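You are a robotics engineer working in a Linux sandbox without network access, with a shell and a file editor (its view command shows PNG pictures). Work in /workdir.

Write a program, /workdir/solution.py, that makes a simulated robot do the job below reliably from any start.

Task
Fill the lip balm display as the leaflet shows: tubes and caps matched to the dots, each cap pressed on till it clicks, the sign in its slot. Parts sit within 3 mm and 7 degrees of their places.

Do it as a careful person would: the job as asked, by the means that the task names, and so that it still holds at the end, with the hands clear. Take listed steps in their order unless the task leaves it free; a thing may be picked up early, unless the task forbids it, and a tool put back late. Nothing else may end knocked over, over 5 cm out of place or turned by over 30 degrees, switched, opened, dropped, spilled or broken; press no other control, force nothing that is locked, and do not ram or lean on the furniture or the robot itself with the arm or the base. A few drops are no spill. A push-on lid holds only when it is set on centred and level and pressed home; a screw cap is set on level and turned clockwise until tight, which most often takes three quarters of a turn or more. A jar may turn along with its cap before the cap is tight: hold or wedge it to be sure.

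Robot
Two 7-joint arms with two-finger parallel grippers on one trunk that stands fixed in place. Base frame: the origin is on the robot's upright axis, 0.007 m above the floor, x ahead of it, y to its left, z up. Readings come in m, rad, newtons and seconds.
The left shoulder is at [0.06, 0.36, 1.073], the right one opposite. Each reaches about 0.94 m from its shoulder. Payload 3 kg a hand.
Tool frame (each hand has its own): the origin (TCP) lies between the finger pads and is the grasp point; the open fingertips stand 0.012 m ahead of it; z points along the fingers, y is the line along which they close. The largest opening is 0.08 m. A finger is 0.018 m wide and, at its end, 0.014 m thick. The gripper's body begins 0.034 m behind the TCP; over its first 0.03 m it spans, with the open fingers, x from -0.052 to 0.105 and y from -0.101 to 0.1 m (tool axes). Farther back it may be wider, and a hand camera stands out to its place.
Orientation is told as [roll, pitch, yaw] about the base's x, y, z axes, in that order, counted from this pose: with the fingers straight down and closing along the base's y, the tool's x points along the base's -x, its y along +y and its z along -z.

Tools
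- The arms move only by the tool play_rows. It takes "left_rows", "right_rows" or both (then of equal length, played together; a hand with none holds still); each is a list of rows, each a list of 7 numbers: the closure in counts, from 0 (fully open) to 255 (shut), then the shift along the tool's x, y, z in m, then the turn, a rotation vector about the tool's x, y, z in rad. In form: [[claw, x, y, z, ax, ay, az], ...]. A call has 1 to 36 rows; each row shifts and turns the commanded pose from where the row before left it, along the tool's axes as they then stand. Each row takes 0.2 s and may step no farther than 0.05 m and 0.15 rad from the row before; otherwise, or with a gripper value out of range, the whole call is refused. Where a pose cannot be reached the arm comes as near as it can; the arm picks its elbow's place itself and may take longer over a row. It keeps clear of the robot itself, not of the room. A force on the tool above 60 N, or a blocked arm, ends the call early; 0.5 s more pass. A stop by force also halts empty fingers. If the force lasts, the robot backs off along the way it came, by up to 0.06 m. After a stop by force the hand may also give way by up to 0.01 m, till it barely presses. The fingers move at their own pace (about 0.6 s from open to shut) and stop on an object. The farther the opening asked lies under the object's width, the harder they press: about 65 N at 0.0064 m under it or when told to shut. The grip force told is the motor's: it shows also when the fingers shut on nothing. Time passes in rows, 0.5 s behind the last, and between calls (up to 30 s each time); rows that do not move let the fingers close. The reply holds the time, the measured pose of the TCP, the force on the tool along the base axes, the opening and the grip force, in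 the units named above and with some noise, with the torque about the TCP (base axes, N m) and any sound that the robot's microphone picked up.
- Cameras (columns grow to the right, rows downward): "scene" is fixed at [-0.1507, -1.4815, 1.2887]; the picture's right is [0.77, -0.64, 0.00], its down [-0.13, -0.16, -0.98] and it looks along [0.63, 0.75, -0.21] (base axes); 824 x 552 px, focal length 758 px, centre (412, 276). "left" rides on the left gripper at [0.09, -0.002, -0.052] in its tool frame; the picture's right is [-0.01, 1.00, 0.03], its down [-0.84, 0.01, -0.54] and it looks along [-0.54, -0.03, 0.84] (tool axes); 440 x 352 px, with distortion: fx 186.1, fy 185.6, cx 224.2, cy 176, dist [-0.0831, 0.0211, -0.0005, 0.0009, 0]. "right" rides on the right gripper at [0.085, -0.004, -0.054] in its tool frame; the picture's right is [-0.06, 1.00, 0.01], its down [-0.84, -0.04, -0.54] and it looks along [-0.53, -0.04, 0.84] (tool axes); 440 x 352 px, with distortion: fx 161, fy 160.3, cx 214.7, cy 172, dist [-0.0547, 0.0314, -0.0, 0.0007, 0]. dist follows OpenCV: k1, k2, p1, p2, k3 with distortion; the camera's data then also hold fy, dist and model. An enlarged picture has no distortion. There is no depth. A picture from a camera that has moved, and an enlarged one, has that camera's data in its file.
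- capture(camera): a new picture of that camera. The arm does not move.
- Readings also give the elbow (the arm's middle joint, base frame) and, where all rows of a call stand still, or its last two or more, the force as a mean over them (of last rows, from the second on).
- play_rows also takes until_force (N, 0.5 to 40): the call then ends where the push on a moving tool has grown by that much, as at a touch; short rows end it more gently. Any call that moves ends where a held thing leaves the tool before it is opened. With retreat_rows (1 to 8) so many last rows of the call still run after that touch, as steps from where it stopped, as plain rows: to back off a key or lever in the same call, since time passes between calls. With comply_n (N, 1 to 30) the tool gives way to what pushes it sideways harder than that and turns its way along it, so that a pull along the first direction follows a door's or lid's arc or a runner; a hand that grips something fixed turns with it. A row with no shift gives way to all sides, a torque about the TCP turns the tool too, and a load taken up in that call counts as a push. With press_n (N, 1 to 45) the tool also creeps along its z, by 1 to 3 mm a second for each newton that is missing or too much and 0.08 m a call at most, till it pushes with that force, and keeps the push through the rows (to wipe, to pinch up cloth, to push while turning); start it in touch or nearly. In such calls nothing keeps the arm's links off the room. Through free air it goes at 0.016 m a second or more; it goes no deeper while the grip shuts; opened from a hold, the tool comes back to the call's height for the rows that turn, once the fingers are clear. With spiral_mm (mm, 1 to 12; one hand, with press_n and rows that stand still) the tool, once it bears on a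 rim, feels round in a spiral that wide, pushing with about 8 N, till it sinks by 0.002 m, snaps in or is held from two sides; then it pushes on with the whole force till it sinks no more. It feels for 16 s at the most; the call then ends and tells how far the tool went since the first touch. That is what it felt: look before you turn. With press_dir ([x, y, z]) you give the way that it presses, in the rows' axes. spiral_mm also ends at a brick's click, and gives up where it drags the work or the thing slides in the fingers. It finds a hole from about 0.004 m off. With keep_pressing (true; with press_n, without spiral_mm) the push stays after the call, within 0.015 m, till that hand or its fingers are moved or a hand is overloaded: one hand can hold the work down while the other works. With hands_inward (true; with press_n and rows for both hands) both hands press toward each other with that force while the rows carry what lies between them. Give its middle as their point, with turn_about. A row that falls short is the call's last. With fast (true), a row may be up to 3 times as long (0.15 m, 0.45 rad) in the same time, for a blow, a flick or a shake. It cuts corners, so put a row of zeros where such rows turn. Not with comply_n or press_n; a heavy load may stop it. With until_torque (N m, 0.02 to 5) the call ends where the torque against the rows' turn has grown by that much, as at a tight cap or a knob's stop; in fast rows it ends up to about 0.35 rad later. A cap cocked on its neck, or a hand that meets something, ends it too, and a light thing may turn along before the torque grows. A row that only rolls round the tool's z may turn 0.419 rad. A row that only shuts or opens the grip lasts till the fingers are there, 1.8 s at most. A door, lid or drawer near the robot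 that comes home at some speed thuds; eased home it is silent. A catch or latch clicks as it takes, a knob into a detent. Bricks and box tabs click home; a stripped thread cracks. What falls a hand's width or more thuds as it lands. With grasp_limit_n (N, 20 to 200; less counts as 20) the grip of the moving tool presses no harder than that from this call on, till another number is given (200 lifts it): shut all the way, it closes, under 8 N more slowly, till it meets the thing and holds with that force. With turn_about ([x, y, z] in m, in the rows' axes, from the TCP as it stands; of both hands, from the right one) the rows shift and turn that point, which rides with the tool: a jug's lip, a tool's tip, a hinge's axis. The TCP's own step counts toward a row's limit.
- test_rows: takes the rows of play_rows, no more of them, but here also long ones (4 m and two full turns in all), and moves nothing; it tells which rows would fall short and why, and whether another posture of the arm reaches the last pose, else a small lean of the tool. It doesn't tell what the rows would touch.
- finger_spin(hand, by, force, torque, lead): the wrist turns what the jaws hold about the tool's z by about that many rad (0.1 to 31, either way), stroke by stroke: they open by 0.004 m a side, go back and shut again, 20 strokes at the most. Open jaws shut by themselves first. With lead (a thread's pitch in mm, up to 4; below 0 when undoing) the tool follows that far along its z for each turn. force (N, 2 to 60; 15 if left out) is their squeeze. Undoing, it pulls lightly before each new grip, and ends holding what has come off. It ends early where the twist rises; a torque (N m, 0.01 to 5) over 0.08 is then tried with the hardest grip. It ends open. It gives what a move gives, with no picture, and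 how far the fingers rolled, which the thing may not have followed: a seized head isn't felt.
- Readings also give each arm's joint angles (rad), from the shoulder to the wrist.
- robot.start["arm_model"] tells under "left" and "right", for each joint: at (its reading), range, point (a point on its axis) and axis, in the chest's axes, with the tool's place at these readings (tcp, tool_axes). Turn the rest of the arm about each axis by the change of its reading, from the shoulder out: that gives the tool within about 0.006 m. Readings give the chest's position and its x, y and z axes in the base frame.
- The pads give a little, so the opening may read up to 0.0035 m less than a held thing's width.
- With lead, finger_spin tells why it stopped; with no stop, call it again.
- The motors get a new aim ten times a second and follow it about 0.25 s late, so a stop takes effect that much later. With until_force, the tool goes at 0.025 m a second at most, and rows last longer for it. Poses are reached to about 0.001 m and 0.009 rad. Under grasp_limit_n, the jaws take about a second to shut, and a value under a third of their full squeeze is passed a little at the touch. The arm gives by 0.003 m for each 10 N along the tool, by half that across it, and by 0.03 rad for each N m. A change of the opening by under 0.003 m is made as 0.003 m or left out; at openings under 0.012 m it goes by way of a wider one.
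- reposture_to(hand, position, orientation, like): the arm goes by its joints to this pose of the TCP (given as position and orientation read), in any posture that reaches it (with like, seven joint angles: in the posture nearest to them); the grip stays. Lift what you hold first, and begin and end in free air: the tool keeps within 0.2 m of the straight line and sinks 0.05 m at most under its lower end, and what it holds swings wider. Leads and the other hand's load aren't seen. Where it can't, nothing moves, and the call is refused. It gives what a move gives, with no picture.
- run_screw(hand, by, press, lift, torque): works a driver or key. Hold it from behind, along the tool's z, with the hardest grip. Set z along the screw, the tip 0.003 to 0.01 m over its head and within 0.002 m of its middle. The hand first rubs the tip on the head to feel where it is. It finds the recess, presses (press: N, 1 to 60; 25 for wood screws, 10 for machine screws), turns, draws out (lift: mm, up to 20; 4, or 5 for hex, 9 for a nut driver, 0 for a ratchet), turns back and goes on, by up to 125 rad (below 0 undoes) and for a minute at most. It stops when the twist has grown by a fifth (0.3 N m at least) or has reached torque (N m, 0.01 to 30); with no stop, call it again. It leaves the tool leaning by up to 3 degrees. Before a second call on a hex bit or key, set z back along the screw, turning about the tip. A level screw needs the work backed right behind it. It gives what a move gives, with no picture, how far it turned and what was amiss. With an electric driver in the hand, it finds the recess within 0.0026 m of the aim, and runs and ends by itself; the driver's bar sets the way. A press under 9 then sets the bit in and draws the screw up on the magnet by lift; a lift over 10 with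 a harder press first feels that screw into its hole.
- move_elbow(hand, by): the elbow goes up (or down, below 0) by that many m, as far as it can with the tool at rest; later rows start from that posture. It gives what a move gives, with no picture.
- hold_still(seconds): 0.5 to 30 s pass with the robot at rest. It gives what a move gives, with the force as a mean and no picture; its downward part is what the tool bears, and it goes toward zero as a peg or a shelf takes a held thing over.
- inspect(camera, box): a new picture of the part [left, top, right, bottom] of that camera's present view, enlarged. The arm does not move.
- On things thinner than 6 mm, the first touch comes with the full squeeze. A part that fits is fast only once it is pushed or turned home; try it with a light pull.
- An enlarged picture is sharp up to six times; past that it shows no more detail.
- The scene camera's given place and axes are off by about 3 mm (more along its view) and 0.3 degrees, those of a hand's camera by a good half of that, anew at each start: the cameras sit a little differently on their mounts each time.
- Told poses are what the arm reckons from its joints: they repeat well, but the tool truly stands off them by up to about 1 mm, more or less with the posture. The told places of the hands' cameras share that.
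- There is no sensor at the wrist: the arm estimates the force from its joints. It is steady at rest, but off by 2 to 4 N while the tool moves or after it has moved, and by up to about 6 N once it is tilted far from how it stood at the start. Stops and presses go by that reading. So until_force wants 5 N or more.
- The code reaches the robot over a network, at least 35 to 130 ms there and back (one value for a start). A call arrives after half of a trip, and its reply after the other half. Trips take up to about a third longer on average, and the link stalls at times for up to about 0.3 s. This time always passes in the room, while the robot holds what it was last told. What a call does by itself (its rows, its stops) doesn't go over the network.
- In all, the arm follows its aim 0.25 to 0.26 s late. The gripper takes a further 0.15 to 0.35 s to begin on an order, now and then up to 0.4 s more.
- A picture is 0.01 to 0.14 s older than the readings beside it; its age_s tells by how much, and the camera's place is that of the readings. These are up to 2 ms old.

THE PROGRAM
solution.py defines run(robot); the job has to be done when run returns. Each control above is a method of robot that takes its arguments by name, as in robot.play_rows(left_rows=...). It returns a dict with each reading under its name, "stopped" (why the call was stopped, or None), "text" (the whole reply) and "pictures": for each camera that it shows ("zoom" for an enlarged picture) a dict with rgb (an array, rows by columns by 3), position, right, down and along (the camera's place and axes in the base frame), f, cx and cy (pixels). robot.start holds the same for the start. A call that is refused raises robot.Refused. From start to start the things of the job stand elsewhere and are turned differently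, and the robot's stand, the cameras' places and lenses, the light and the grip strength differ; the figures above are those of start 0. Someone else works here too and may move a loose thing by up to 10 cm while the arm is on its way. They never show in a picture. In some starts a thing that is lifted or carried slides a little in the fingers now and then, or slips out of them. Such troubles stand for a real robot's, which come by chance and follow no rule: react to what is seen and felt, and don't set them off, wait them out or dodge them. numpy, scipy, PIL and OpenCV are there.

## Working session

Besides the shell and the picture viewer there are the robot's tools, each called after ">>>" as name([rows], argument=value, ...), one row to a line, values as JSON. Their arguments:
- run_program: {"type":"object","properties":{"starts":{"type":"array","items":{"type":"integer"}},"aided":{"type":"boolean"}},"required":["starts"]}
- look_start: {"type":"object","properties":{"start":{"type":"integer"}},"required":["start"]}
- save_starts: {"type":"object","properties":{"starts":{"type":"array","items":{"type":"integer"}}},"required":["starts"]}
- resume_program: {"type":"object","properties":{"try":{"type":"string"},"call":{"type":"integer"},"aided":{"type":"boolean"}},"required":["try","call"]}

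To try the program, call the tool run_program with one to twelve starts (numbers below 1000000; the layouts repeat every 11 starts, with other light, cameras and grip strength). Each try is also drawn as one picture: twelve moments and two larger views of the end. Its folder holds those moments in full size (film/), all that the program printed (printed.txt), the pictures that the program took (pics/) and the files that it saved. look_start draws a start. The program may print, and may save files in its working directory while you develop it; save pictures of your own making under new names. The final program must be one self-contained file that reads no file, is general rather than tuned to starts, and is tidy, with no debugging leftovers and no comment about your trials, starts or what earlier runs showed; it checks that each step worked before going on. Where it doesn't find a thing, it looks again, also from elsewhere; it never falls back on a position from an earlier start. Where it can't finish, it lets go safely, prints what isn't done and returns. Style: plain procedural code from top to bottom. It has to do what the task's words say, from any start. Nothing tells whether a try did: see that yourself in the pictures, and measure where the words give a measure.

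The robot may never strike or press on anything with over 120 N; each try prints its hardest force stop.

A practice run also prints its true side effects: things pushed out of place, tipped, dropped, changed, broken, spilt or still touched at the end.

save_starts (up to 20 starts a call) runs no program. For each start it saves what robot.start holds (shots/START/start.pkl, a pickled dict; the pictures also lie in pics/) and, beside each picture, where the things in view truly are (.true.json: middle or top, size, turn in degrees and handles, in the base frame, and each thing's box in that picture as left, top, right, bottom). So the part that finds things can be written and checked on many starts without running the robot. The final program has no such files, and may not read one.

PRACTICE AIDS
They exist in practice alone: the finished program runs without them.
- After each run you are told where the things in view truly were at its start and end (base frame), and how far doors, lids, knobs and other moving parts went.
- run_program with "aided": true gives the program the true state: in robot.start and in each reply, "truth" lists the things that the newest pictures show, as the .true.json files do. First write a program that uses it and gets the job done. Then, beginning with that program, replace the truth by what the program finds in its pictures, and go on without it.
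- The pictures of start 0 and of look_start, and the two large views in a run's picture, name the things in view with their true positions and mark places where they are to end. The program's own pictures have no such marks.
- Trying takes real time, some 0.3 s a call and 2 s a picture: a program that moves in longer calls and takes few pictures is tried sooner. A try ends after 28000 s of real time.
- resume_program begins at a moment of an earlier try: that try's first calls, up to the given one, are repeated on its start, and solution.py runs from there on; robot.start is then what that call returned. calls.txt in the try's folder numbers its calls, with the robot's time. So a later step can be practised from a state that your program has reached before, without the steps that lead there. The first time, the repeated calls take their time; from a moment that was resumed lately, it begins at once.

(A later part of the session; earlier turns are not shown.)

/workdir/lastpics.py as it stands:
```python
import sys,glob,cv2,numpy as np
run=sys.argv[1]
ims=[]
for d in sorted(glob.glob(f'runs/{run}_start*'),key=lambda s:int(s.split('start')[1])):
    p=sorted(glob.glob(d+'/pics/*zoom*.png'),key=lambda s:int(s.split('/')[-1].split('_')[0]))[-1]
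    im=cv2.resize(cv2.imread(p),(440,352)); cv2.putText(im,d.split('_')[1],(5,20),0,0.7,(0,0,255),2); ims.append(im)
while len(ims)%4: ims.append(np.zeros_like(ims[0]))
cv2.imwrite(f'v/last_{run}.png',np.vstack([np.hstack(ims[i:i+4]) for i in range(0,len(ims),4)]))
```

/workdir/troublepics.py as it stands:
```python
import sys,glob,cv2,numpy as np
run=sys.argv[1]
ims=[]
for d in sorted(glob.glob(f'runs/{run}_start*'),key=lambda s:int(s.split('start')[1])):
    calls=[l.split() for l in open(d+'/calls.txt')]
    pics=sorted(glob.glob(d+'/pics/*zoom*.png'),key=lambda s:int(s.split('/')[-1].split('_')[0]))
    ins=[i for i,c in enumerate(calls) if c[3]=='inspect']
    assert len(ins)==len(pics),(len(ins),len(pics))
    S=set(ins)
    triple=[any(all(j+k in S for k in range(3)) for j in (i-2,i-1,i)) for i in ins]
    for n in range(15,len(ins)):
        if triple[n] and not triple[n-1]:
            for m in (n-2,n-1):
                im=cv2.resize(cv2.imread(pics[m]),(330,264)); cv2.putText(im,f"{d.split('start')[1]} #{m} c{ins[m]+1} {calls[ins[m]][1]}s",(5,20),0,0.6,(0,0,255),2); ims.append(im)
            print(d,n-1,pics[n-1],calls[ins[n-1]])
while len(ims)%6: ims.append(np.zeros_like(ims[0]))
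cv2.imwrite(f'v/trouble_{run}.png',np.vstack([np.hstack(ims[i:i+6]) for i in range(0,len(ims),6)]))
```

>>> run_program(starts=[124,125,126,127,128,129,130,131,132,133,134])

```text
start 124: the program ran to its end; ended at 697 s after 450 calls; force stops 0; side effects: none; picture: runs/077_start124/film.png
truly, at the start (base frame, m): lip balm display stand middle [0.766, 0.146, 0.768], turned -104.0 degrees; open lip balm tube middle [0.812, 0.296, 0.77], turned -9.0 degrees; open lip balm tube middle [0.797, 0.347, 0.77], turned -14.0 degrees; open lip balm tube middle [0.758, 0.278, 0.77], turned -57.0 degrees; open lip balm tube middle [0.796, 0.375, 0.77], turned 63.0 degrees; open lip balm tube middle [0.716, 0.385, 0.77], turned -31.0 degrees; open lip balm tube middle [0.73, 0.328, 0.77], turned 132.0 degrees; open lip balm tube middle [0.793, 0.423, 0.77], turned -102.0 degrees; header sign middle [0.866, -0.101, 0.781], turned 105.0 degrees; lip balm cap middle [0.749, -0.086, 0.75], turned -110.0 degrees; lip balm cap middle [0.838, -0.078, 0.75], turned 151.0 degrees; lip balm cap middle [0.827, -0.112, 0.75], turned -169.0 degrees; lip balm cap middle [0.825, -0.033, 0.75], turned -74.0 degrees; lip balm cap middle [0.755, -0.155, 0.75], turned 165.0 degrees; lip balm cap middle [0.83, -0.15, 0.75], turned 38.0 degrees; lip balm cap middle [0.742, -0.056, 0.75], turned 103.0 degrees
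truly, at the end (base frame, m): lip balm display stand middle [0.772, 0.146, 0.768], turned -103.0 degrees; open lip balm tube middle [0.795, 0.203, 0.795], turned 1.0 degrees; open lip balm tube middle [0.786, 0.164, 0.795], turned 8.0 degrees; open lip balm tube middle [0.776, 0.124, 0.795], turned -67.0 degrees; open lip balm tube middle [0.768, 0.084, 0.795], turned 44.0 degrees; open lip balm tube middle [0.751, 0.192, 0.781], turned 0.0 degrees; open lip balm tube middle [0.741, 0.154, 0.781], turned -167.0 degrees; open lip balm tube middle [0.732, 0.113, 0.781], turned -52.0 degrees; header sign middle [0.817, 0.135, 0.819], turned 77.0 degrees; lip balm cap middle [0.795, 0.203, 0.821], turned -118.0 degrees; lip balm cap middle [0.786, 0.164, 0.822], turned 127.0 degrees; lip balm cap middle [0.776, 0.124, 0.821], turned -169.0 degrees; lip balm cap middle [0.768, 0.084, 0.821], turned -63.0 degrees; lip balm cap middle [0.751, 0.192, 0.807], turned -135.0 degrees; lip balm cap middle [0.741, 0.154, 0.807], turned 14.0 degrees; lip balm cap middle [0.732, 0.113, 0.807], turned 154.0 degrees
Trouble: there is no room for the hand at the yellow cap
The display is filled.

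start 125: the program ran to its end; ended at 630 s after 434 calls; force stops 0; side effects: none; picture: runs/077_start125/film.png
truly, at the start (base frame, m): lip balm display stand middle [0.789, -0.06, 0.768], turned -88.0 degrees; open lip balm tube middle [0.775, 0.137, 0.77], turned 13.0 degrees; open lip balm tube middle [0.836, 0.194, 0.77], turned -87.0 degrees; open lip balm tube middle [0.835, 0.127, 0.77], turned 104.0 degrees; open lip balm tube middle [0.791, 0.223, 0.77], turned 121.0 degrees; open lip balm tube middle [0.826, 0.099, 0.77], turned -141.0 degrees; open lip balm tube middle [0.846, 0.242, 0.77], turned 126.0 degrees; open lip balm tube middle [0.747, 0.11, 0.77], turned 33.0 degrees; header sign middle [0.851, -0.303, 0.781], turned 84.0 degrees; lip balm cap middle [0.784, -0.277, 0.75], turned 54.0 degrees; lip balm cap middle [0.774, -0.344, 0.75], turned -77.0 degrees; lip balm cap middle [0.73, -0.301, 0.75], turned -96.0 degrees; lip balm cap middle [0.737, -0.223, 0.75], turned -64.0 degrees; lip balm cap middle [0.724, -0.357, 0.75], turned 82.0 degrees; lip balm cap middle [0.783, -0.385, 0.75], turned 115.0 degrees; lip balm cap middle [0.807, -0.226, 0.75], turned 74.0 degrees
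truly, at the end (base frame, m): lip balm display stand middle [0.793, -0.06, 0.768], turned -87.0 degrees; open lip balm tube middle [0.8, 0.002, 0.795], turned -16.0 degrees; open lip balm tube middle [0.802, -0.039, 0.795], turned -147.0 degrees; open lip balm tube middle [0.804, -0.08, 0.795], turned 155.0 degrees; open lip balm tube middle [0.806, -0.12, 0.795], turned 142.0 degrees; open lip balm tube middle [0.76, -0.021, 0.781], turned -91.0 degrees; open lip balm tube middle [0.762, -0.061, 0.781], turned 116.0 degrees; open lip balm tube middle [0.764, -0.102, 0.781], turned 43.0 degrees; header sign middle [0.838, -0.058, 0.819], turned 93.0 degrees; lip balm cap middle [0.8, 0.002, 0.821], turned 83.0 degrees; lip balm cap middle [0.802, -0.039, 0.821], turned -127.0 degrees; lip balm cap middle [0.804, -0.08, 0.821], turned -95.0 degrees; lip balm cap middle [0.806, -0.12, 0.821], turned -63.0 degrees; lip balm cap middle [0.76, -0.021, 0.807], turned 32.0 degrees; lip balm cap middle [0.762, -0.061, 0.807], turned 116.0 degrees; lip balm cap middle [0.764, -0.102, 0.807], turned 105.0 degrees
Trouble: the orange cap is not under the hand
The display is filled.

start 126: the program ran to its end; ended at 604 s after 403 calls; force stops 0; side effects: none; picture: runs/077_start126/film.png
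truly, at the start (base frame, m): lip balm display stand middle [0.806, 0.038, 0.778], turned -108.0 degrees; open lip balm tube middle [0.803, 0.223, 0.781], turned 99.0 degrees; open lip balm tube middle [0.753, 0.185, 0.781], turned -32.0 degrees; open lip balm tube middle [0.806, 0.336, 0.781], turned 117.0 degrees; open lip balm tube middle [0.824, 0.18, 0.781], turned 97.0 degrees; open lip balm tube middle [0.745, 0.255, 0.781], turned 178.0 degrees; open lip balm tube middle [0.826, 0.277, 0.781], turned -143.0 degrees; open lip balm tube middle [0.766, 0.303, 0.781], turned -157.0 degrees; header sign middle [0.865, -0.219, 0.792], turned 90.0 degrees; lip balm cap middle [0.793, -0.163, 0.76], turned -117.0 degrees; lip balm cap middle [0.821, -0.142, 0.76], turned 30.0 degrees; lip balm cap middle [0.801, -0.25, 0.76], turned -165.0 degrees; lip balm cap middle [0.746, -0.151, 0.76], turned -77.0 degrees; lip balm cap middle [0.727, -0.203, 0.76], turned -132.0 degrees; lip balm cap middle [0.82, -0.297, 0.76], turned 11.0 degrees; lip balm cap middle [0.756, -0.264, 0.76], turned -61.0 degrees
truly, at the end (base frame, m): lip balm display stand middle [0.806, 0.038, 0.778], turned -108.0 degrees; open lip balm tube middle [0.835, 0.093, 0.806], turned 100.0 degrees; open lip balm tube middle [0.821, 0.055, 0.806], turned -122.0 degrees; open lip balm tube middle [0.809, 0.016, 0.806], turned 107.0 degrees; open lip balm tube middle [0.795, -0.023, 0.806], turned 47.0 degrees; open lip balm tube middle [0.788, 0.087, 0.792], turned -142.0 degrees; open lip balm tube middle [0.776, 0.048, 0.792], turned -83.0 degrees; open lip balm tube middle [0.764, 0.009, 0.792], turned -97.0 degrees; header sign middle [0.849, 0.023, 0.83], turned 72.0 degrees; lip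 balm cap middle [0.835, 0.093, 0.832], turned -16.0 degrees; lip balm cap middle [0.821, 0.055, 0.832], turned 120.0 degrees; lip balm cap middle [0.809, 0.016, 0.832], turned -144.0 degrees; lip balm cap middle [0.795, -0.023, 0.832], turned -106.0 degrees; lip balm cap middle [0.788, 0.087, 0.818], turned -172.0 degrees; lip balm cap middle [0.776, 0.048, 0.818], turned -38.0 degrees; lip balm cap middle [0.764, 0.009, 0.818], turned -82.0 degrees
The display is filled.

start 127: the program ran to its end; ended at 828 s after 503 calls; force stops 0; side effects: none; picture: runs/077_start127/film.png
truly, at the start (base frame, m): lip balm display stand middle [0.785, 0.104, 0.767], turned -103.0 degrees; open lip balm tube middle [0.808, 0.308, 0.77], turned -42.0 degrees; open lip balm tube middle [0.805, 0.412, 0.77], turned 148.0 degrees; open lip balm tube middle [0.729, 0.369, 0.77], turned 146.0 degrees; open lip balm tube middle [0.801, 0.278, 0.77], turned -171.0 degrees; open lip balm tube middle [0.73, 0.318, 0.77], turned -125.0 degrees; open lip balm tube middle [0.735, 0.421, 0.77], turned -43.0 degrees; open lip balm tube middle [0.775, 0.385, 0.77], turned 174.0 degrees; header sign middle [0.887, -0.112, 0.781], turned 93.0 degrees; lip balm cap middle [0.825, -0.069, 0.748], turned -64.0 degrees; lip balm cap middle [0.753, -0.18, 0.748], turned -54.0 degrees; lip balm cap middle [0.779, -0.103, 0.748], turned 154.0 degrees; lip balm cap middle [0.803, -0.04, 0.748], turned 104.0 degrees; lip balm cap middle [0.751, -0.061, 0.748], turned 144.0 degrees; lip balm cap middle [0.812, -0.178, 0.748], turned -101.0 degrees; lip balm cap middle [0.806, -0.125, 0.748], turned -167.0 degrees
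truly, at the end (base frame, m): lip balm display stand middle [0.785, 0.104, 0.767], turned -103.0 degrees; open lip balm tube middle [0.809, 0.164, 0.796], turned 9.0 degrees; open lip balm tube middle [0.799, 0.122, 0.796], turned 79.0 degrees; open lip balm tube middle [0.79, 0.081, 0.796], turned 95.0 degrees; open lip balm tube middle [0.78, 0.041, 0.796], turned 179.0 degrees; open lip balm tube middle [0.763, 0.153, 0.781], turned 90.0 degrees; open lip balm tube middle [0.753, 0.112, 0.781], turned 7.0 degrees; open lip balm tube middle [0.744, 0.071, 0.781], turned -98.0 degrees; header sign middle [0.829, 0.094, 0.821], turned 77.0 degrees; lip balm cap middle [0.809, 0.164, 0.823], turned 55.0 degrees; lip balm cap middle [0.799, 0.122, 0.823], turned 56.0 degrees; lip balm cap middle [0.79, 0.081, 0.823], turned -156.0 degrees; lip balm cap middle [0.78, 0.041, 0.823], turned 134.0 degrees; lip balm cap middle [0.763, 0.153, 0.808], turned 115.0 degrees; lip balm cap middle [0.753, 0.112, 0.808], turned -131.0 degrees; lip balm cap middle [0.744, 0.071, 0.808], turned 173.0 degrees
Trouble: the pink tube is no longer between the fingers
The display is filled.

start 128: the program ran to its end; ended at 598 s after 395 calls; force stops 0; side effects: none; picture: runs/077_start128/film.png
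truly, at the start (base frame, m): lip balm display stand middle [0.779, -0.002, 0.771], turned -77.0 degrees; open lip balm tube middle [0.77, 0.301, 0.773], turned 19.0 degrees; open lip balm tube middle [0.831, 0.223, 0.773], turned 135.0 degrees; open lip balm tube middle [0.816, 0.264, 0.773], turned -124.0 degrees; open lip balm tube middle [0.769, 0.251, 0.773], turned -51.0 degrees; open lip balm tube middle [0.763, 0.222, 0.773], turned 151.0 degrees; open lip balm tube middle [0.83, 0.172, 0.773], turned 88.0 degrees; open lip balm tube middle [0.817, 0.306, 0.773], turned 150.0 degrees; header sign middle [0.881, -0.231, 0.785], turned 88.0 degrees; lip balm cap middle [0.725, -0.224, 0.752], turned -6.0 degrees; lip balm cap middle [0.723, -0.276, 0.752], turned -68.0 degrees; lip balm cap middle [0.75, -0.15, 0.752], turned -78.0 degrees; lip balm cap middle [0.796, -0.292, 0.752], turned 21.0 degrees; lip balm cap middle [0.814, -0.269, 0.752], turned 102.0 degrees; lip balm cap middle [0.806, -0.15, 0.752], turned -61.0 degrees; lip balm cap middle [0.8, -0.189, 0.752], turned -128.0 degrees
truly, at the end (base frame, m): lip balm display stand middle [0.779, -0.002, 0.771], turned -77.0 degrees; open lip balm tube middle [0.774, 0.063, 0.8], turned 49.0 degrees; open lip balm tube middle [0.784, 0.022, 0.8], turned 165.0 degrees; open lip balm tube middle [0.794, -0.021, 0.8], turned -65.0 degrees; open lip balm tube middle [0.804, -0.062, 0.8], turned 8.0 degrees; open lip balm tube middle [0.738, 0.032, 0.785], turned 41.0 degrees; open lip balm tube middle [0.747, -0.009, 0.785], turned 78.0 degrees; open lip balm tube middle [0.757, -0.051, 0.785], turned 110.0 degrees; header sign middle [0.825, 0.008, 0.825], turned 103.0 degrees; lip balm cap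 middle [0.774, 0.063, 0.827], turned -5.0 degrees; lip balm cap middle [0.784, 0.022, 0.827], turned -54.0 degrees; lip balm cap middle [0.794, -0.021, 0.827], turned -78.0 degrees; lip balm cap middle [0.804, -0.062, 0.827], turned 35.0 degrees; lip balm cap middle [0.738, 0.032, 0.812], turned 72.0 degrees; lip balm cap middle [0.747, -0.009, 0.812], turned -131.0 degrees; lip balm cap middle [0.757, -0.051, 0.812], turned -108.0 degrees
The display is filled.

start 129: the program ran to its end; ended at 1049 s after 644 calls; force stops 0; side effects: none; picture: runs/077_start129/film.png
truly, at the start (base frame, m): lip balm display stand middle [0.806, 0.076, 0.766], turned -69.0 degrees; open lip balm tube middle [0.74, 0.222, 0.769], turned -2.0 degrees; open lip balm tube middle [0.805, 0.33, 0.769], turned -77.0 degrees; open lip balm tube middle [0.769, 0.251, 0.769], turned 163.0 degrees; open lip balm tube middle [0.813, 0.268, 0.769], turned 147.0 degrees; open lip balm tube middle [0.8, 0.209, 0.769], turned 143.0 degrees; open lip balm tube middle [0.82, 0.298, 0.769], turned -81.0 degrees; open lip balm tube middle [0.778, 0.302, 0.769], turned -102.0 degrees; header sign middle [0.904, -0.166, 0.78], turned 93.0 degrees; lip balm cap middle [0.761, -0.209, 0.748], turned 176.0 degrees; lip balm cap middle [0.819, -0.113, 0.748], turned 91.0 degrees; lip balm cap middle [0.837, -0.269, 0.748], turned 179.0 degrees; lip balm cap middle [0.802, -0.195, 0.748], turned -119.0 degrees; lip balm cap middle [0.75, -0.17, 0.748], turned -117.0 degrees; lip balm cap middle [0.823, -0.169, 0.748], turned -154.0 degrees; lip balm cap middle [0.754, -0.133, 0.748], turned 101.0 degrees
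truly, at the end (base frame, m): lip balm display stand middle [0.806, 0.076, 0.766], turned -69.0 degrees; open lip balm tube middle [0.793, 0.136, 0.794], turned 99.0 degrees; open lip balm tube middle [0.808, 0.098, 0.794], turned -5.0 degrees; open lip balm tube middle [0.822, 0.06, 0.794], turned 133.0 degrees; open lip balm tube middle [0.836, 0.023, 0.794], turned -154.0 degrees; open lip balm tube middle [0.762, 0.104, 0.78], turned 43.0 degrees; open lip balm tube middle [0.777, 0.065, 0.78], turned -61.0 degrees; open lip balm tube middle [0.791, 0.027, 0.78], turned -165.0 degrees; header sign middle [0.848, 0.092, 0.818], turned 111.0 degrees; lip balm cap middle [0.793, 0.136, 0.819], turned -125.0 degrees; lip balm cap middle [0.808, 0.098, 0.819], turned -161.0 degrees; lip balm cap middle [0.822, 0.06, 0.819], turned -131.0 degrees; lip balm cap middle [0.836, 0.023, 0.819], turned -149.0 degrees; lip balm cap middle [0.762, 0.104, 0.806], turned -135.0 degrees; lip balm cap middle [0.777, 0.065, 0.806], turned -163.0 degrees; lip balm cap middle [0.791, 0.027, 0.806], turned 101.0 degrees
Trouble: the orange cap is not under the hand
Trouble: the sign is no longer between the fingers
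The display is filled.

start 130: the program ran to its end; ended at 1014 s after 589 calls; force stops 0; side effects: none; picture: runs/077_start130/film.png
truly, at the start (base frame, m): lip balm display stand middle [0.779, -0.052, 0.782], turned -107.0 degrees; open lip balm tube middle [0.823, 0.117, 0.785], turned 73.0 degrees; open lip balm tube middle [0.763, 0.122, 0.785], turned 154.0 degrees; open lip balm tube middle [0.835, 0.266, 0.785], turned 154.0 degrees; open lip balm tube middle [0.813, 0.24, 0.785], turned -121.0 degrees; open lip balm tube middle [0.767, 0.267, 0.785], turned 63.0 degrees; open lip balm tube middle [0.767, 0.196, 0.785], turned -86.0 degrees; open lip balm tube middle [0.839, 0.15, 0.785], turned -178.0 degrees; header sign middle [0.838, -0.284, 0.796], turned 80.0 degrees; lip balm cap middle [0.707, -0.257, 0.763], turned -56.0 degrees; lip balm cap middle [0.796, -0.34, 0.763], turned -27.0 degrees; lip balm cap middle [0.727, -0.3, 0.763], turned -110.0 degrees; lip balm cap middle [0.777, -0.196, 0.763], turned -134.0 degrees; lip balm cap middle [0.798, -0.259, 0.763], turned 153.0 degrees; lip balm cap middle [0.766, -0.301, 0.763], turned 96.0 degrees; lip balm cap middle [0.722, -0.204, 0.763], turned -75.0 degrees
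truly, at the end (base frame, m): lip balm display stand middle [0.779, -0.052, 0.782], turned -107.0 degrees; open lip balm tube middle [0.806, 0.005, 0.811], turned 9.0 degrees; open lip balm tube middle [0.794, -0.035, 0.811], turned 154.0 degrees; open lip balm tube middle [0.782, -0.076, 0.811], turned 124.0 degrees; open lip balm tube middle [0.77, -0.116, 0.811], turned -141.0 degrees; open lip balm tube middle [0.76, -0.003, 0.796], turned 93.0 degrees; open lip balm tube middle [0.748, -0.043, 0.796], turned -16.0 degrees; open lip balm tube middle [0.736, -0.083, 0.796], turned -118.0 degrees; header sign middle [0.823, -0.065, 0.836], turned 74.0 degrees; lip balm cap middle [0.806, 0.005, 0.837], turned -35.0 degrees; lip balm cap middle [0.794, -0.035, 0.837], turned 22.0 degrees; lip balm cap middle [0.782, -0.076, 0.837], turned -83.0 degrees; lip balm cap middle [0.77, -0.116, 0.837], turned -14.0 degrees; lip balm cap middle [0.76, -0.003, 0.823], turned 147.0 degrees; lip balm cap middle [0.748, -0.043, 0.823], turned 86.0 degrees; lip balm cap middle [0.736, -0.083, 0.823], turned -114.0 degrees
Trouble: the red cap is not under the hand
Trouble: the red cap would not go in
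Trouble: the red cap would not go in
The display is filled.

start 131: the program ran to its end; ended at 642 s after 412 calls; force stops 0; side effects: none; picture: runs/077_start131/film.png
truly, at the start (base frame, m): lip balm display stand middle [0.777, 0.019, 0.777], turned -93.0 degrees; open lip balm tube middle [0.769, 0.311, 0.779], turned -154.0 degrees; open lip balm tube middle [0.834, 0.335, 0.779], turned 172.0 degrees; open lip balm tube middle [0.822, 0.212, 0.779], turned 94.0 degrees; open lip balm tube middle [0.746, 0.257, 0.779], turned -43.0 degrees; open lip balm tube middle [0.744, 0.223, 0.779], turned -16.0 degrees; open lip balm tube middle [0.831, 0.26, 0.779], turned -1.0 degrees; open lip balm tube middle [0.806, 0.182, 0.779], turned -158.0 degrees; header sign middle [0.897, -0.224, 0.791], turned 91.0 degrees; lip balm cap middle [0.802, -0.211, 0.757], turned 132.0 degrees; lip balm cap middle [0.738, -0.255, 0.757], turned -71.0 degrees; lip balm cap middle [0.802, -0.266, 0.757], turned 45.0 degrees; lip balm cap middle [0.734, -0.165, 0.757], turned 13.0 degrees; lip balm cap middle [0.808, -0.296, 0.757], turned 85.0 degrees; lip balm cap middle [0.801, -0.166, 0.757], turned -36.0 degrees; lip balm cap middle [0.747, -0.214, 0.757], turned -36.0 degrees
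truly, at the end (base frame, m): lip balm display stand middle [0.777, 0.019, 0.777], turned -93.0 degrees; open lip balm tube middle [0.791, 0.084, 0.806], turned -123.0 degrees; open lip balm tube middle [0.789, 0.041, 0.806], turned 172.0 degrees; open lip balm tube middle [0.787, -0.003, 0.806], turned 134.0 degrees; open lip balm tube middle [0.784, -0.046, 0.806], turned -33.0 degrees; open lip balm tube middle [0.746, 0.065, 0.791], turned -137.0 degrees; open lip balm tube middle [0.744, 0.022, 0.791], turned 69.0 degrees; open lip balm tube middle [0.742, -0.022, 0.791], turned 163.0 degrees; header sign middle [0.827, 0.016, 0.832], turned 87.0 degrees; lip balm cap middle [0.791, 0.084, 0.834], turned 122.0 degrees; lip balm cap middle [0.789, 0.041, 0.834], turned -70.0 degrees; lip balm cap middle [0.787, -0.003, 0.834], turned 166.0 degrees; lip balm cap middle [0.784, -0.046, 0.834], turned 3.0 degrees; lip balm cap middle [0.746, 0.065, 0.819], turned 65.0 degrees; lip balm cap middle [0.744, 0.022, 0.819], turned -45.0 degrees; lip balm cap middle [0.742, -0.022, 0.819], turned -67.0 degrees
The display is filled.

start 132: the program ran to its end; ended at 608 s after 425 calls; force stops 0; side effects: none; picture: runs/077_start132/film.png
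truly, at the start (base frame, m): lip balm display stand middle [0.767, -0.03, 0.771], turned -112.0 degrees; open lip balm tube middle [0.774, 0.243, 0.773], turned -137.0 degrees; open lip balm tube middle [0.762, 0.142, 0.773], turned -21.0 degrees; open lip balm tube middle [0.752, 0.208, 0.773], turned -92.0 degrees; open lip balm tube middle [0.822, 0.182, 0.773], turned -41.0 degrees; open lip balm tube middle [0.851, 0.2, 0.773], turned 37.0 degrees; open lip balm tube middle [0.821, 0.139, 0.773], turned 179.0 degrees; open lip balm tube middle [0.846, 0.29, 0.773], turned -151.0 degrees; header sign middle [0.831, -0.288, 0.785], turned 85.0 degrees; lip balm cap middle [0.778, -0.325, 0.752], turned -119.0 degrees; lip balm cap middle [0.763, -0.206, 0.752], turned -35.0 degrees; lip balm cap middle [0.713, -0.217, 0.752], turned 14.0 degrees; lip balm cap middle [0.74, -0.354, 0.752], turned -17.0 degrees; lip balm cap middle [0.777, -0.242, 0.752], turned 148.0 degrees; lip balm cap middle [0.698, -0.308, 0.752], turned -150.0 degrees; lip balm cap middle [0.693, -0.27, 0.752], turned -51.0 degrees
truly, at the end (base frame, m): lip balm display stand middle [0.767, -0.029, 0.771], turned -112.0 degrees; open lip balm tube middle [0.801, 0.027, 0.8], turned -88.0 degrees; open lip balm tube middle [0.785, -0.013, 0.8], turned -32.0 degrees; open lip balm tube middle [0.768, -0.053, 0.8], turned -102.0 degrees; open lip balm tube middle [0.752, -0.092, 0.8], turned -161.0 degrees; open lip balm tube middle [0.753, 0.023, 0.785], turned 27.0 degrees; open lip balm tube middle [0.737, -0.017, 0.785], turned -121.0 degrees; open lip balm tube middle [0.72, -0.057, 0.785], turned -101.0 degrees; header sign middle [0.81, -0.047, 0.825], turned 68.0 degrees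; lip balm cap middle [0.801, 0.027, 0.827], turned -106.0 degrees; lip balm cap middle [0.785, -0.013, 0.827], turned 66.0 degrees; lip balm cap middle [0.768, -0.053, 0.827], turned 23.0 degrees; lip balm cap middle [0.752, -0.092, 0.827], turned 2.0 degrees; lip balm cap middle [0.753, 0.023, 0.812], turned 157.0 degrees; lip balm cap middle [0.737, -0.017, 0.812], turned 160.0 degrees; lip balm cap middle [0.72, -0.057, 0.812], turned -91.0 degrees
Trouble: the red cap is not under the hand
The display is filled.

start 133: the program ran to its end; ended at 583 s after 394 calls; force stops 0; side effects: none; picture: runs/077_start133/film.png
truly, at the start (base frame, m): lip balm display stand middle [0.787, -0.038, 0.786], turned -98.0 degrees; open lip balm tube middle [0.794, 0.173, 0.789], turned 98.0 degrees; open lip balm tube middle [0.839, 0.159, 0.789], turned -33.0 degrees; open lip balm tube middle [0.757, 0.13, 0.789], turned 79.0 degrees; open lip balm tube middle [0.818, 0.133, 0.789], turned 124.0 degrees; open lip balm tube middle [0.829, 0.278, 0.789], turned -45.0 degrees; open lip balm tube middle [0.846, 0.188, 0.789], turned 54.0 degrees; open lip balm tube middle [0.782, 0.236, 0.789], turned -155.0 degrees; header sign middle [0.872, -0.28, 0.8], turned 86.0 degrees; lip balm cap middle [0.733, -0.292, 0.768], turned -12.0 degrees; lip balm cap middle [0.793, -0.263, 0.768], turned 147.0 degrees; lip balm cap middle [0.815, -0.284, 0.768], turned -39.0 degrees; lip balm cap middle [0.801, -0.33, 0.768], turned -44.0 degrees; lip balm cap middle [0.812, -0.215, 0.768], turned 47.0 degrees; lip balm cap middle [0.741, -0.205, 0.768], turned -52.0 degrees; lip balm cap middle [0.751, -0.337, 0.768], turned 105.0 degrees
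truly, at the end (base frame, m): lip balm display stand middle [0.788, -0.038, 0.786], turned -98.0 degrees; open lip balm tube middle [0.806, 0.022, 0.814], turned 128.0 degrees; open lip balm tube middle [0.801, -0.019, 0.814], turned -143.0 degrees; open lip balm tube middle [0.795, -0.06, 0.814], turned 100.0 degrees; open lip balm tube middle [0.788, -0.101, 0.814], turned 114.0 degrees; open lip balm tube middle [0.762, 0.007, 0.8], turned -5.0 degrees; open lip balm tube middle [0.756, -0.034, 0.8], turned 135.0 degrees; open lip balm tube middle [0.75, -0.075, 0.8], turned 126.0 degrees; header sign middle [0.833, -0.044, 0.839], turned 82.0 degrees; lip balm cap middle [0.806, 0.022, 0.84], turned -32.0 degrees; lip balm cap middle [0.801, -0.019, 0.84], turned -155.0 degrees; lip balm cap middle [0.795, -0.06, 0.84], turned 41.0 degrees; lip balm cap middle [0.788, -0.101, 0.84], turned -23.0 degrees; lip balm cap middle [0.762, 0.007, 0.826], turned 78.0 degrees; lip balm cap middle [0.756, -0.034, 0.826], turned -82.0 degrees; lip balm cap middle [0.75, -0.075, 0.826], turned 85.0 degrees
The display is filled.

start 134: the program ran to its end; ended at 627 s after 435 calls; force stops 0; side effects: none; picture: runs/077_start134/film.png
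truly, at the start (base frame, m): lip balm display stand middle [0.781, -0.065, 0.779], turned -86.0 degrees; open lip balm tube middle [0.83, 0.206, 0.781], turned 36.0 degrees; open lip balm tube middle [0.777, 0.201, 0.781], turned 22.0 degrees; open lip balm tube middle [0.752, 0.128, 0.781], turned -92.0 degrees; open lip balm tube middle [0.762, 0.245, 0.781], turned 90.0 degrees; open lip balm tube middle [0.836, 0.166, 0.781], turned -56.0 degrees; open lip balm tube middle [0.872, 0.232, 0.781], turned 47.0 degrees; open lip balm tube middle [0.841, 0.095, 0.781], turned 68.0 degrees; header sign middle [0.871, -0.317, 0.793], turned 85.0 degrees; lip balm cap middle [0.804, -0.244, 0.759], turned -143.0 degrees; lip balm cap middle [0.784, -0.379, 0.759], turned 60.0 degrees; lip balm cap middle [0.734, -0.29, 0.759], turned 77.0 degrees; lip balm cap middle [0.79, -0.289, 0.759], turned 2.0 degrees; lip balm cap middle [0.762, -0.337, 0.759], turned 62.0 degrees; lip balm cap middle [0.76, -0.252, 0.759], turned 116.0 degrees; lip balm cap middle [0.814, -0.33, 0.759], turned -159.0 degrees
truly, at the end (base frame, m): lip balm display stand middle [0.781, -0.065, 0.779], turned -86.0 degrees; open lip balm tube middle [0.788, 0.001, 0.808], turned -44.0 degrees; open lip balm tube middle [0.79, -0.043, 0.808], turned 32.0 degrees; open lip balm tube middle [0.793, -0.086, 0.808], turned -92.0 degrees; open lip balm tube middle [0.796, -0.13, 0.808], turned 41.0 degrees; open lip balm tube middle [0.745, -0.024, 0.793], turned -16.0 degrees; open lip balm tube middle [0.748, -0.067, 0.793], turned 38.0 degrees; open lip balm tube middle [0.751, -0.111, 0.793], turned 149.0 degrees; header sign middle [0.829, -0.062, 0.834], turned 94.0 degrees; lip balm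 cap middle [0.788, 0.001, 0.836], turned 87.0 degrees; lip balm cap middle [0.79, -0.043, 0.836], turned 150.0 degrees; lip balm cap middle [0.793, -0.086, 0.836], turned 96.0 degrees; lip balm cap middle [0.796, -0.13, 0.836], turned 73.0 degrees; lip balm cap middle [0.745, -0.024, 0.821], turned 28.0 degrees; lip balm cap middle [0.748, -0.067, 0.821], turned 108.0 degrees; lip balm cap middle [0.751, -0.111, 0.821], turned -139.0 degrees
The display is filled.
```

```bash
cd /workdir
python3 lastpics.py 077; python3 troublepics.py 077
python3 - <<'E'
s=open('t_end066.py').read()
a=s.index('D={'); b=s.index('H=np')
D='''D={124:((.772,.146,-103),[(.795,.203),(.786,.164),(.776,.124),(.768,.084),(.751,.192),(.741,.154),(.732,.113)],(.817,.135,77)),
125:((.793,-.06,-87),[(.8,.002),(.802,-.039),(.804,-.08),(.806,-.12),(.76,-.021),(.762,-.061),(.764,-.102)],(.838,-.058,93)),
126:((.806,.038,-108),[(.835,.093),(.821,.055),(.809,.016),(.795,-.023),(.788,.087),(.776,.048),(.764,.009)],(.849,.023,72)),
127:((.785,.104,-103),[(.809,.164),(.799,.122),(.79,.081),(.78,.041),(.763,.153),(.753,.112),(.744,.071)],(.829,.094,77)),
128:((.779,-.002,-77),[(.774,.063),(.784,.022),(.794,-.021),(.804,-.062),(.738,.032),(.747,-.009),(.757,-.051)],(.825,.008,103)),
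129:((.806,.076,-69),[(.793,.136),(.808,.098),(.822,.06),(.836,.023),(.762,.104),(.777,.065),(.791,.027)],(.848,.092,111)),
130:((.779,-.052,-107),[(.806,.005),(.794,-.035),(.782,-.076),(.77,-.116),(.76,-.003),(.748,-.043),(.736,-.083)],(.823,-.065,74)),
131:((.777,.019,-93),[(.791,.084),(.789,.041),(.787,-.003),(.784,-.046),(.746,.065),(.744,.022),(.742,-.022)],(.827,.016,87)),
132:((.767,-.029,-112),[(.801,.027),(.785,-.013),(.768,-.053),(.752,-.092),(.753,.023),(.737,-.017),(.72,-.057)],(.81,-.047,68)),
133:((.788,-.038,-98),[(.806,.022),(.801,-.019),(.795,-.06),(.788,-.101),(.762,.007),(.756,-.034),(.75,-.075)],(.833,-.044,82)),
134:((.781,-.065,-86),[(.788,.001),(.79,-.043),(.793,-.086),(.796,-.13),(.745,-.024),(.748,-.067),(.751,-.111)],(.829,-.062,94))}
'''
open('t_end077.py','w').write(s[:a]+D+s[b:])
E
python3 t_end077.py
```

```text
runs/077_start124 46 runs/077_start124/pics/182_zoom.png ['154', '221.9', 's', 'inspect']
runs/077_start124 68 runs/077_start124/pics/251_zoom.png ['216', '323.9', 's', 'inspect']
runs/077_start125 45 runs/077_start125/pics/175_zoom.png ['147', '205.3', 's', 'inspect']
runs/077_start127 74 runs/077_start127/pics/337_zoom.png ['298', '494.8', 's', 'inspect']
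runs/077_start129 51 runs/077_start129/pics/212_zoom.png ['180', '273.1', 's', 'inspect']
runs/077_start129 110 runs/077_start129/pics/453_zoom.png ['406', '608.4', 's', 'inspect']
runs/077_start130 35 runs/077_start130/pics/128_zoom.png ['104', '164.7', 's', 'inspect']
runs/077_start130 49 runs/077_start130/pics/153_zoom.png ['126', '201.8', 's', 'inspect']
runs/077_start130 72 runs/077_start130/pics/229_zoom.png ['194', '331.1', 's', 'inspect']
runs/077_start130 93 runs/077_start130/pics/289_zoom.png ['249', '447.4', 's', 'inspect']
runs/077_start132 35 runs/077_start132/pics/122_zoom.png ['101', '143.8', 's', 'inspect']
124 k=0.926 worst tube 1.0 mm, sign 2.0 mm [ 1.9 -0.6], turn 0
125 k=0.924 worst tube 1.1 mm, sign 0.8 mm [ 0.7 -0.4], turn 0
126 k=0.929 worst tube 1.3 mm, sign 1.3 mm [ 0.9 -1. ], turn 0
127 k=0.958 worst tube 0.8 mm, sign 0.9 mm [-0.9  0.2], turn 0
128 k=0.972 worst tube 1.1 mm, sign 0.7 mm [ 0.4 -0.6], turn 0
129 k=0.921 worst tube 1.4 mm, sign 0.7 mm [ 0.7 -0.1], turn 0
130 k=0.954 worst tube 1.1 mm, sign 0.4 mm [0.1 0.4], turn 1
131 k=0.987 worst tube 1.3 mm, sign 2.7 mm [ 2.7 -0.4], turn 0
132 k=0.975 worst tube 0.9 mm, sign 0.6 mm [-0.2 -0.6], turn 0
133 k=0.944 worst tube 0.8 mm, sign 0.3 mm [0.1 0.3], turn 0
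134 k=0.990 worst tube 1.7 mm, sign 0.7 mm [ 0.6 -0.4], turn 0
```

View /workdir/v/last_077.png

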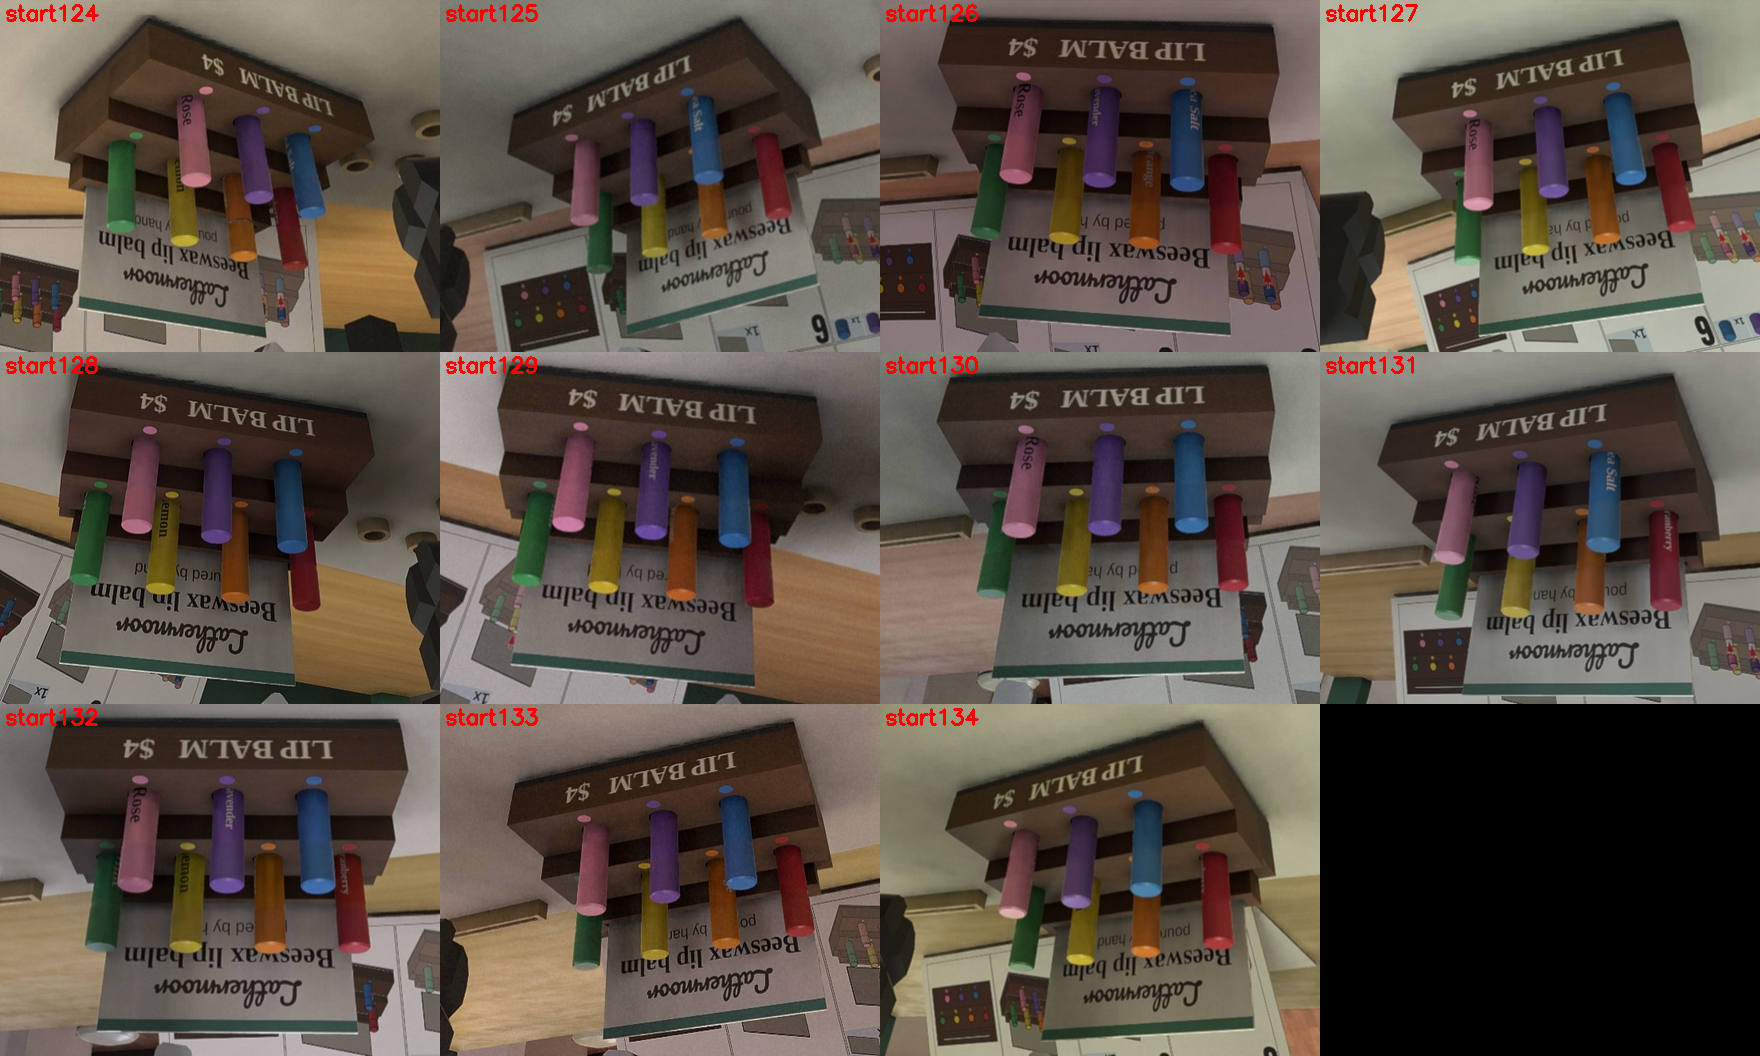

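View /workdir/v/trouble_077.png

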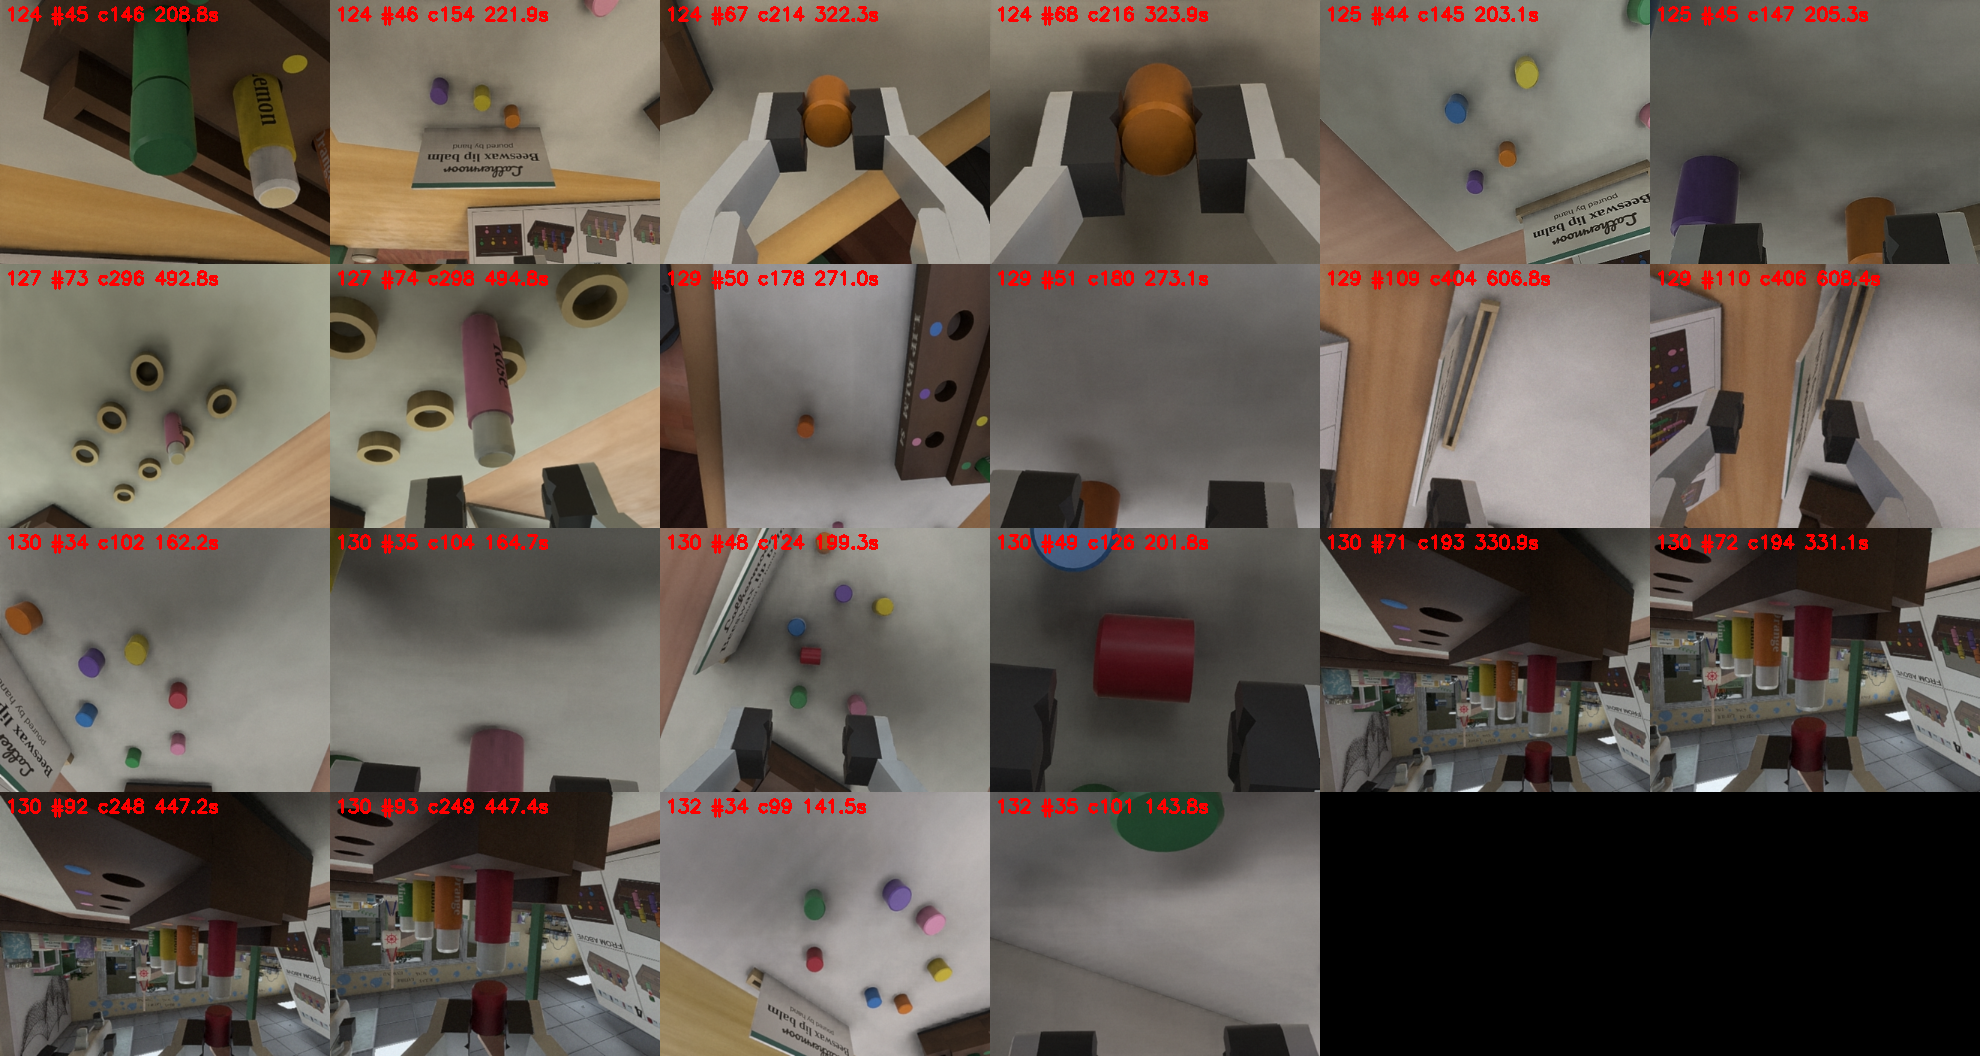

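```bash
cd /workdir && cat > strip.py <<'E'
import glob,cv2,numpy as np,sys
def pics(d,sel):
    calls=[l.split() for l in open(d+'/calls.txt')]
    P=sorted(glob.glob(d+'/pics/*zoom*.png'),key=lambda s:int(s.split('/')[-1].split('_')[0]))
    ins=[i+1 for i,c in enumerate(calls) if c[3]=='inspect']; S=set(ins)
    m=dict(zip(ins,P)); out=[]
    triple=lambda i:any(all(j+k in S for k in range(3)) for j in (i-2,i-1,i))
    for c in sel([c for c in ins if not triple(c)]):
        im=cv2.resize(cv2.imread(m[c]),(275,220)); cv2.putText(im,f"{d[-3:]} c{c} {calls[c-1][1]}s",(5,18),0,0.55,(0,0,255),2); out.append(im)
    return out
def save(name,ims,n=7):
    while len(ims)%n: ims.append(np.zeros_like(ims[0]))
    cv2.imwrite(name,np.vstack([np.hstack(ims[i:i+n]) for i in range(0,len(ims),n)]))
if __name__=='__main__':
    save('v/a077.png',pics('runs/077_start124',lambda L:[c for c in L if c>216][:7])+pics('runs/077_start127',lambda L:[c for c in L if c>298][:7])+pics('runs/077_start129',lambda L:[c for c in L if c>406][:14]))
    save('v/b077.png',pics('runs/077_start130',lambda L:[c for c in L if 124<=c<330][:49]))
E
python3 strip.py; sed -n 236,266p runs/077_start124/calls.txt | tr '\n' ';'
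```

```text
236 344.5 s inspect;237 352.8 s play_rows;238 359.3 s play_rows;239 359.3 s inspect;240 361.3 s play_rows;241 361.4 s inspect;242 362.4 s play_rows;243 364.3 s play_rows;244 366.1 s play_rows;245 367.2 s play_rows;246 369.3 s play_rows;247 373.0 s play_rows;248 373.1 s inspect;249 374.4 s play_rows;250 374.4 s inspect;251 374.5 s inspect;252 375.8 s play_rows;253 376.9 s play_rows;254 378.5 s play_rows;255 380.3 s play_rows;256 381.6 s play_rows;257 382.8 s play_rows;258 383.9 s play_rows;259 383.9 s inspect;260 385.9 s play_rows;261 387.3 s play_rows;262 389.1 s play_rows;263 392.2 s play_rows;264 392.2 s inspect;265 394.3 s play_rows;266 394.3 s inspect;
```

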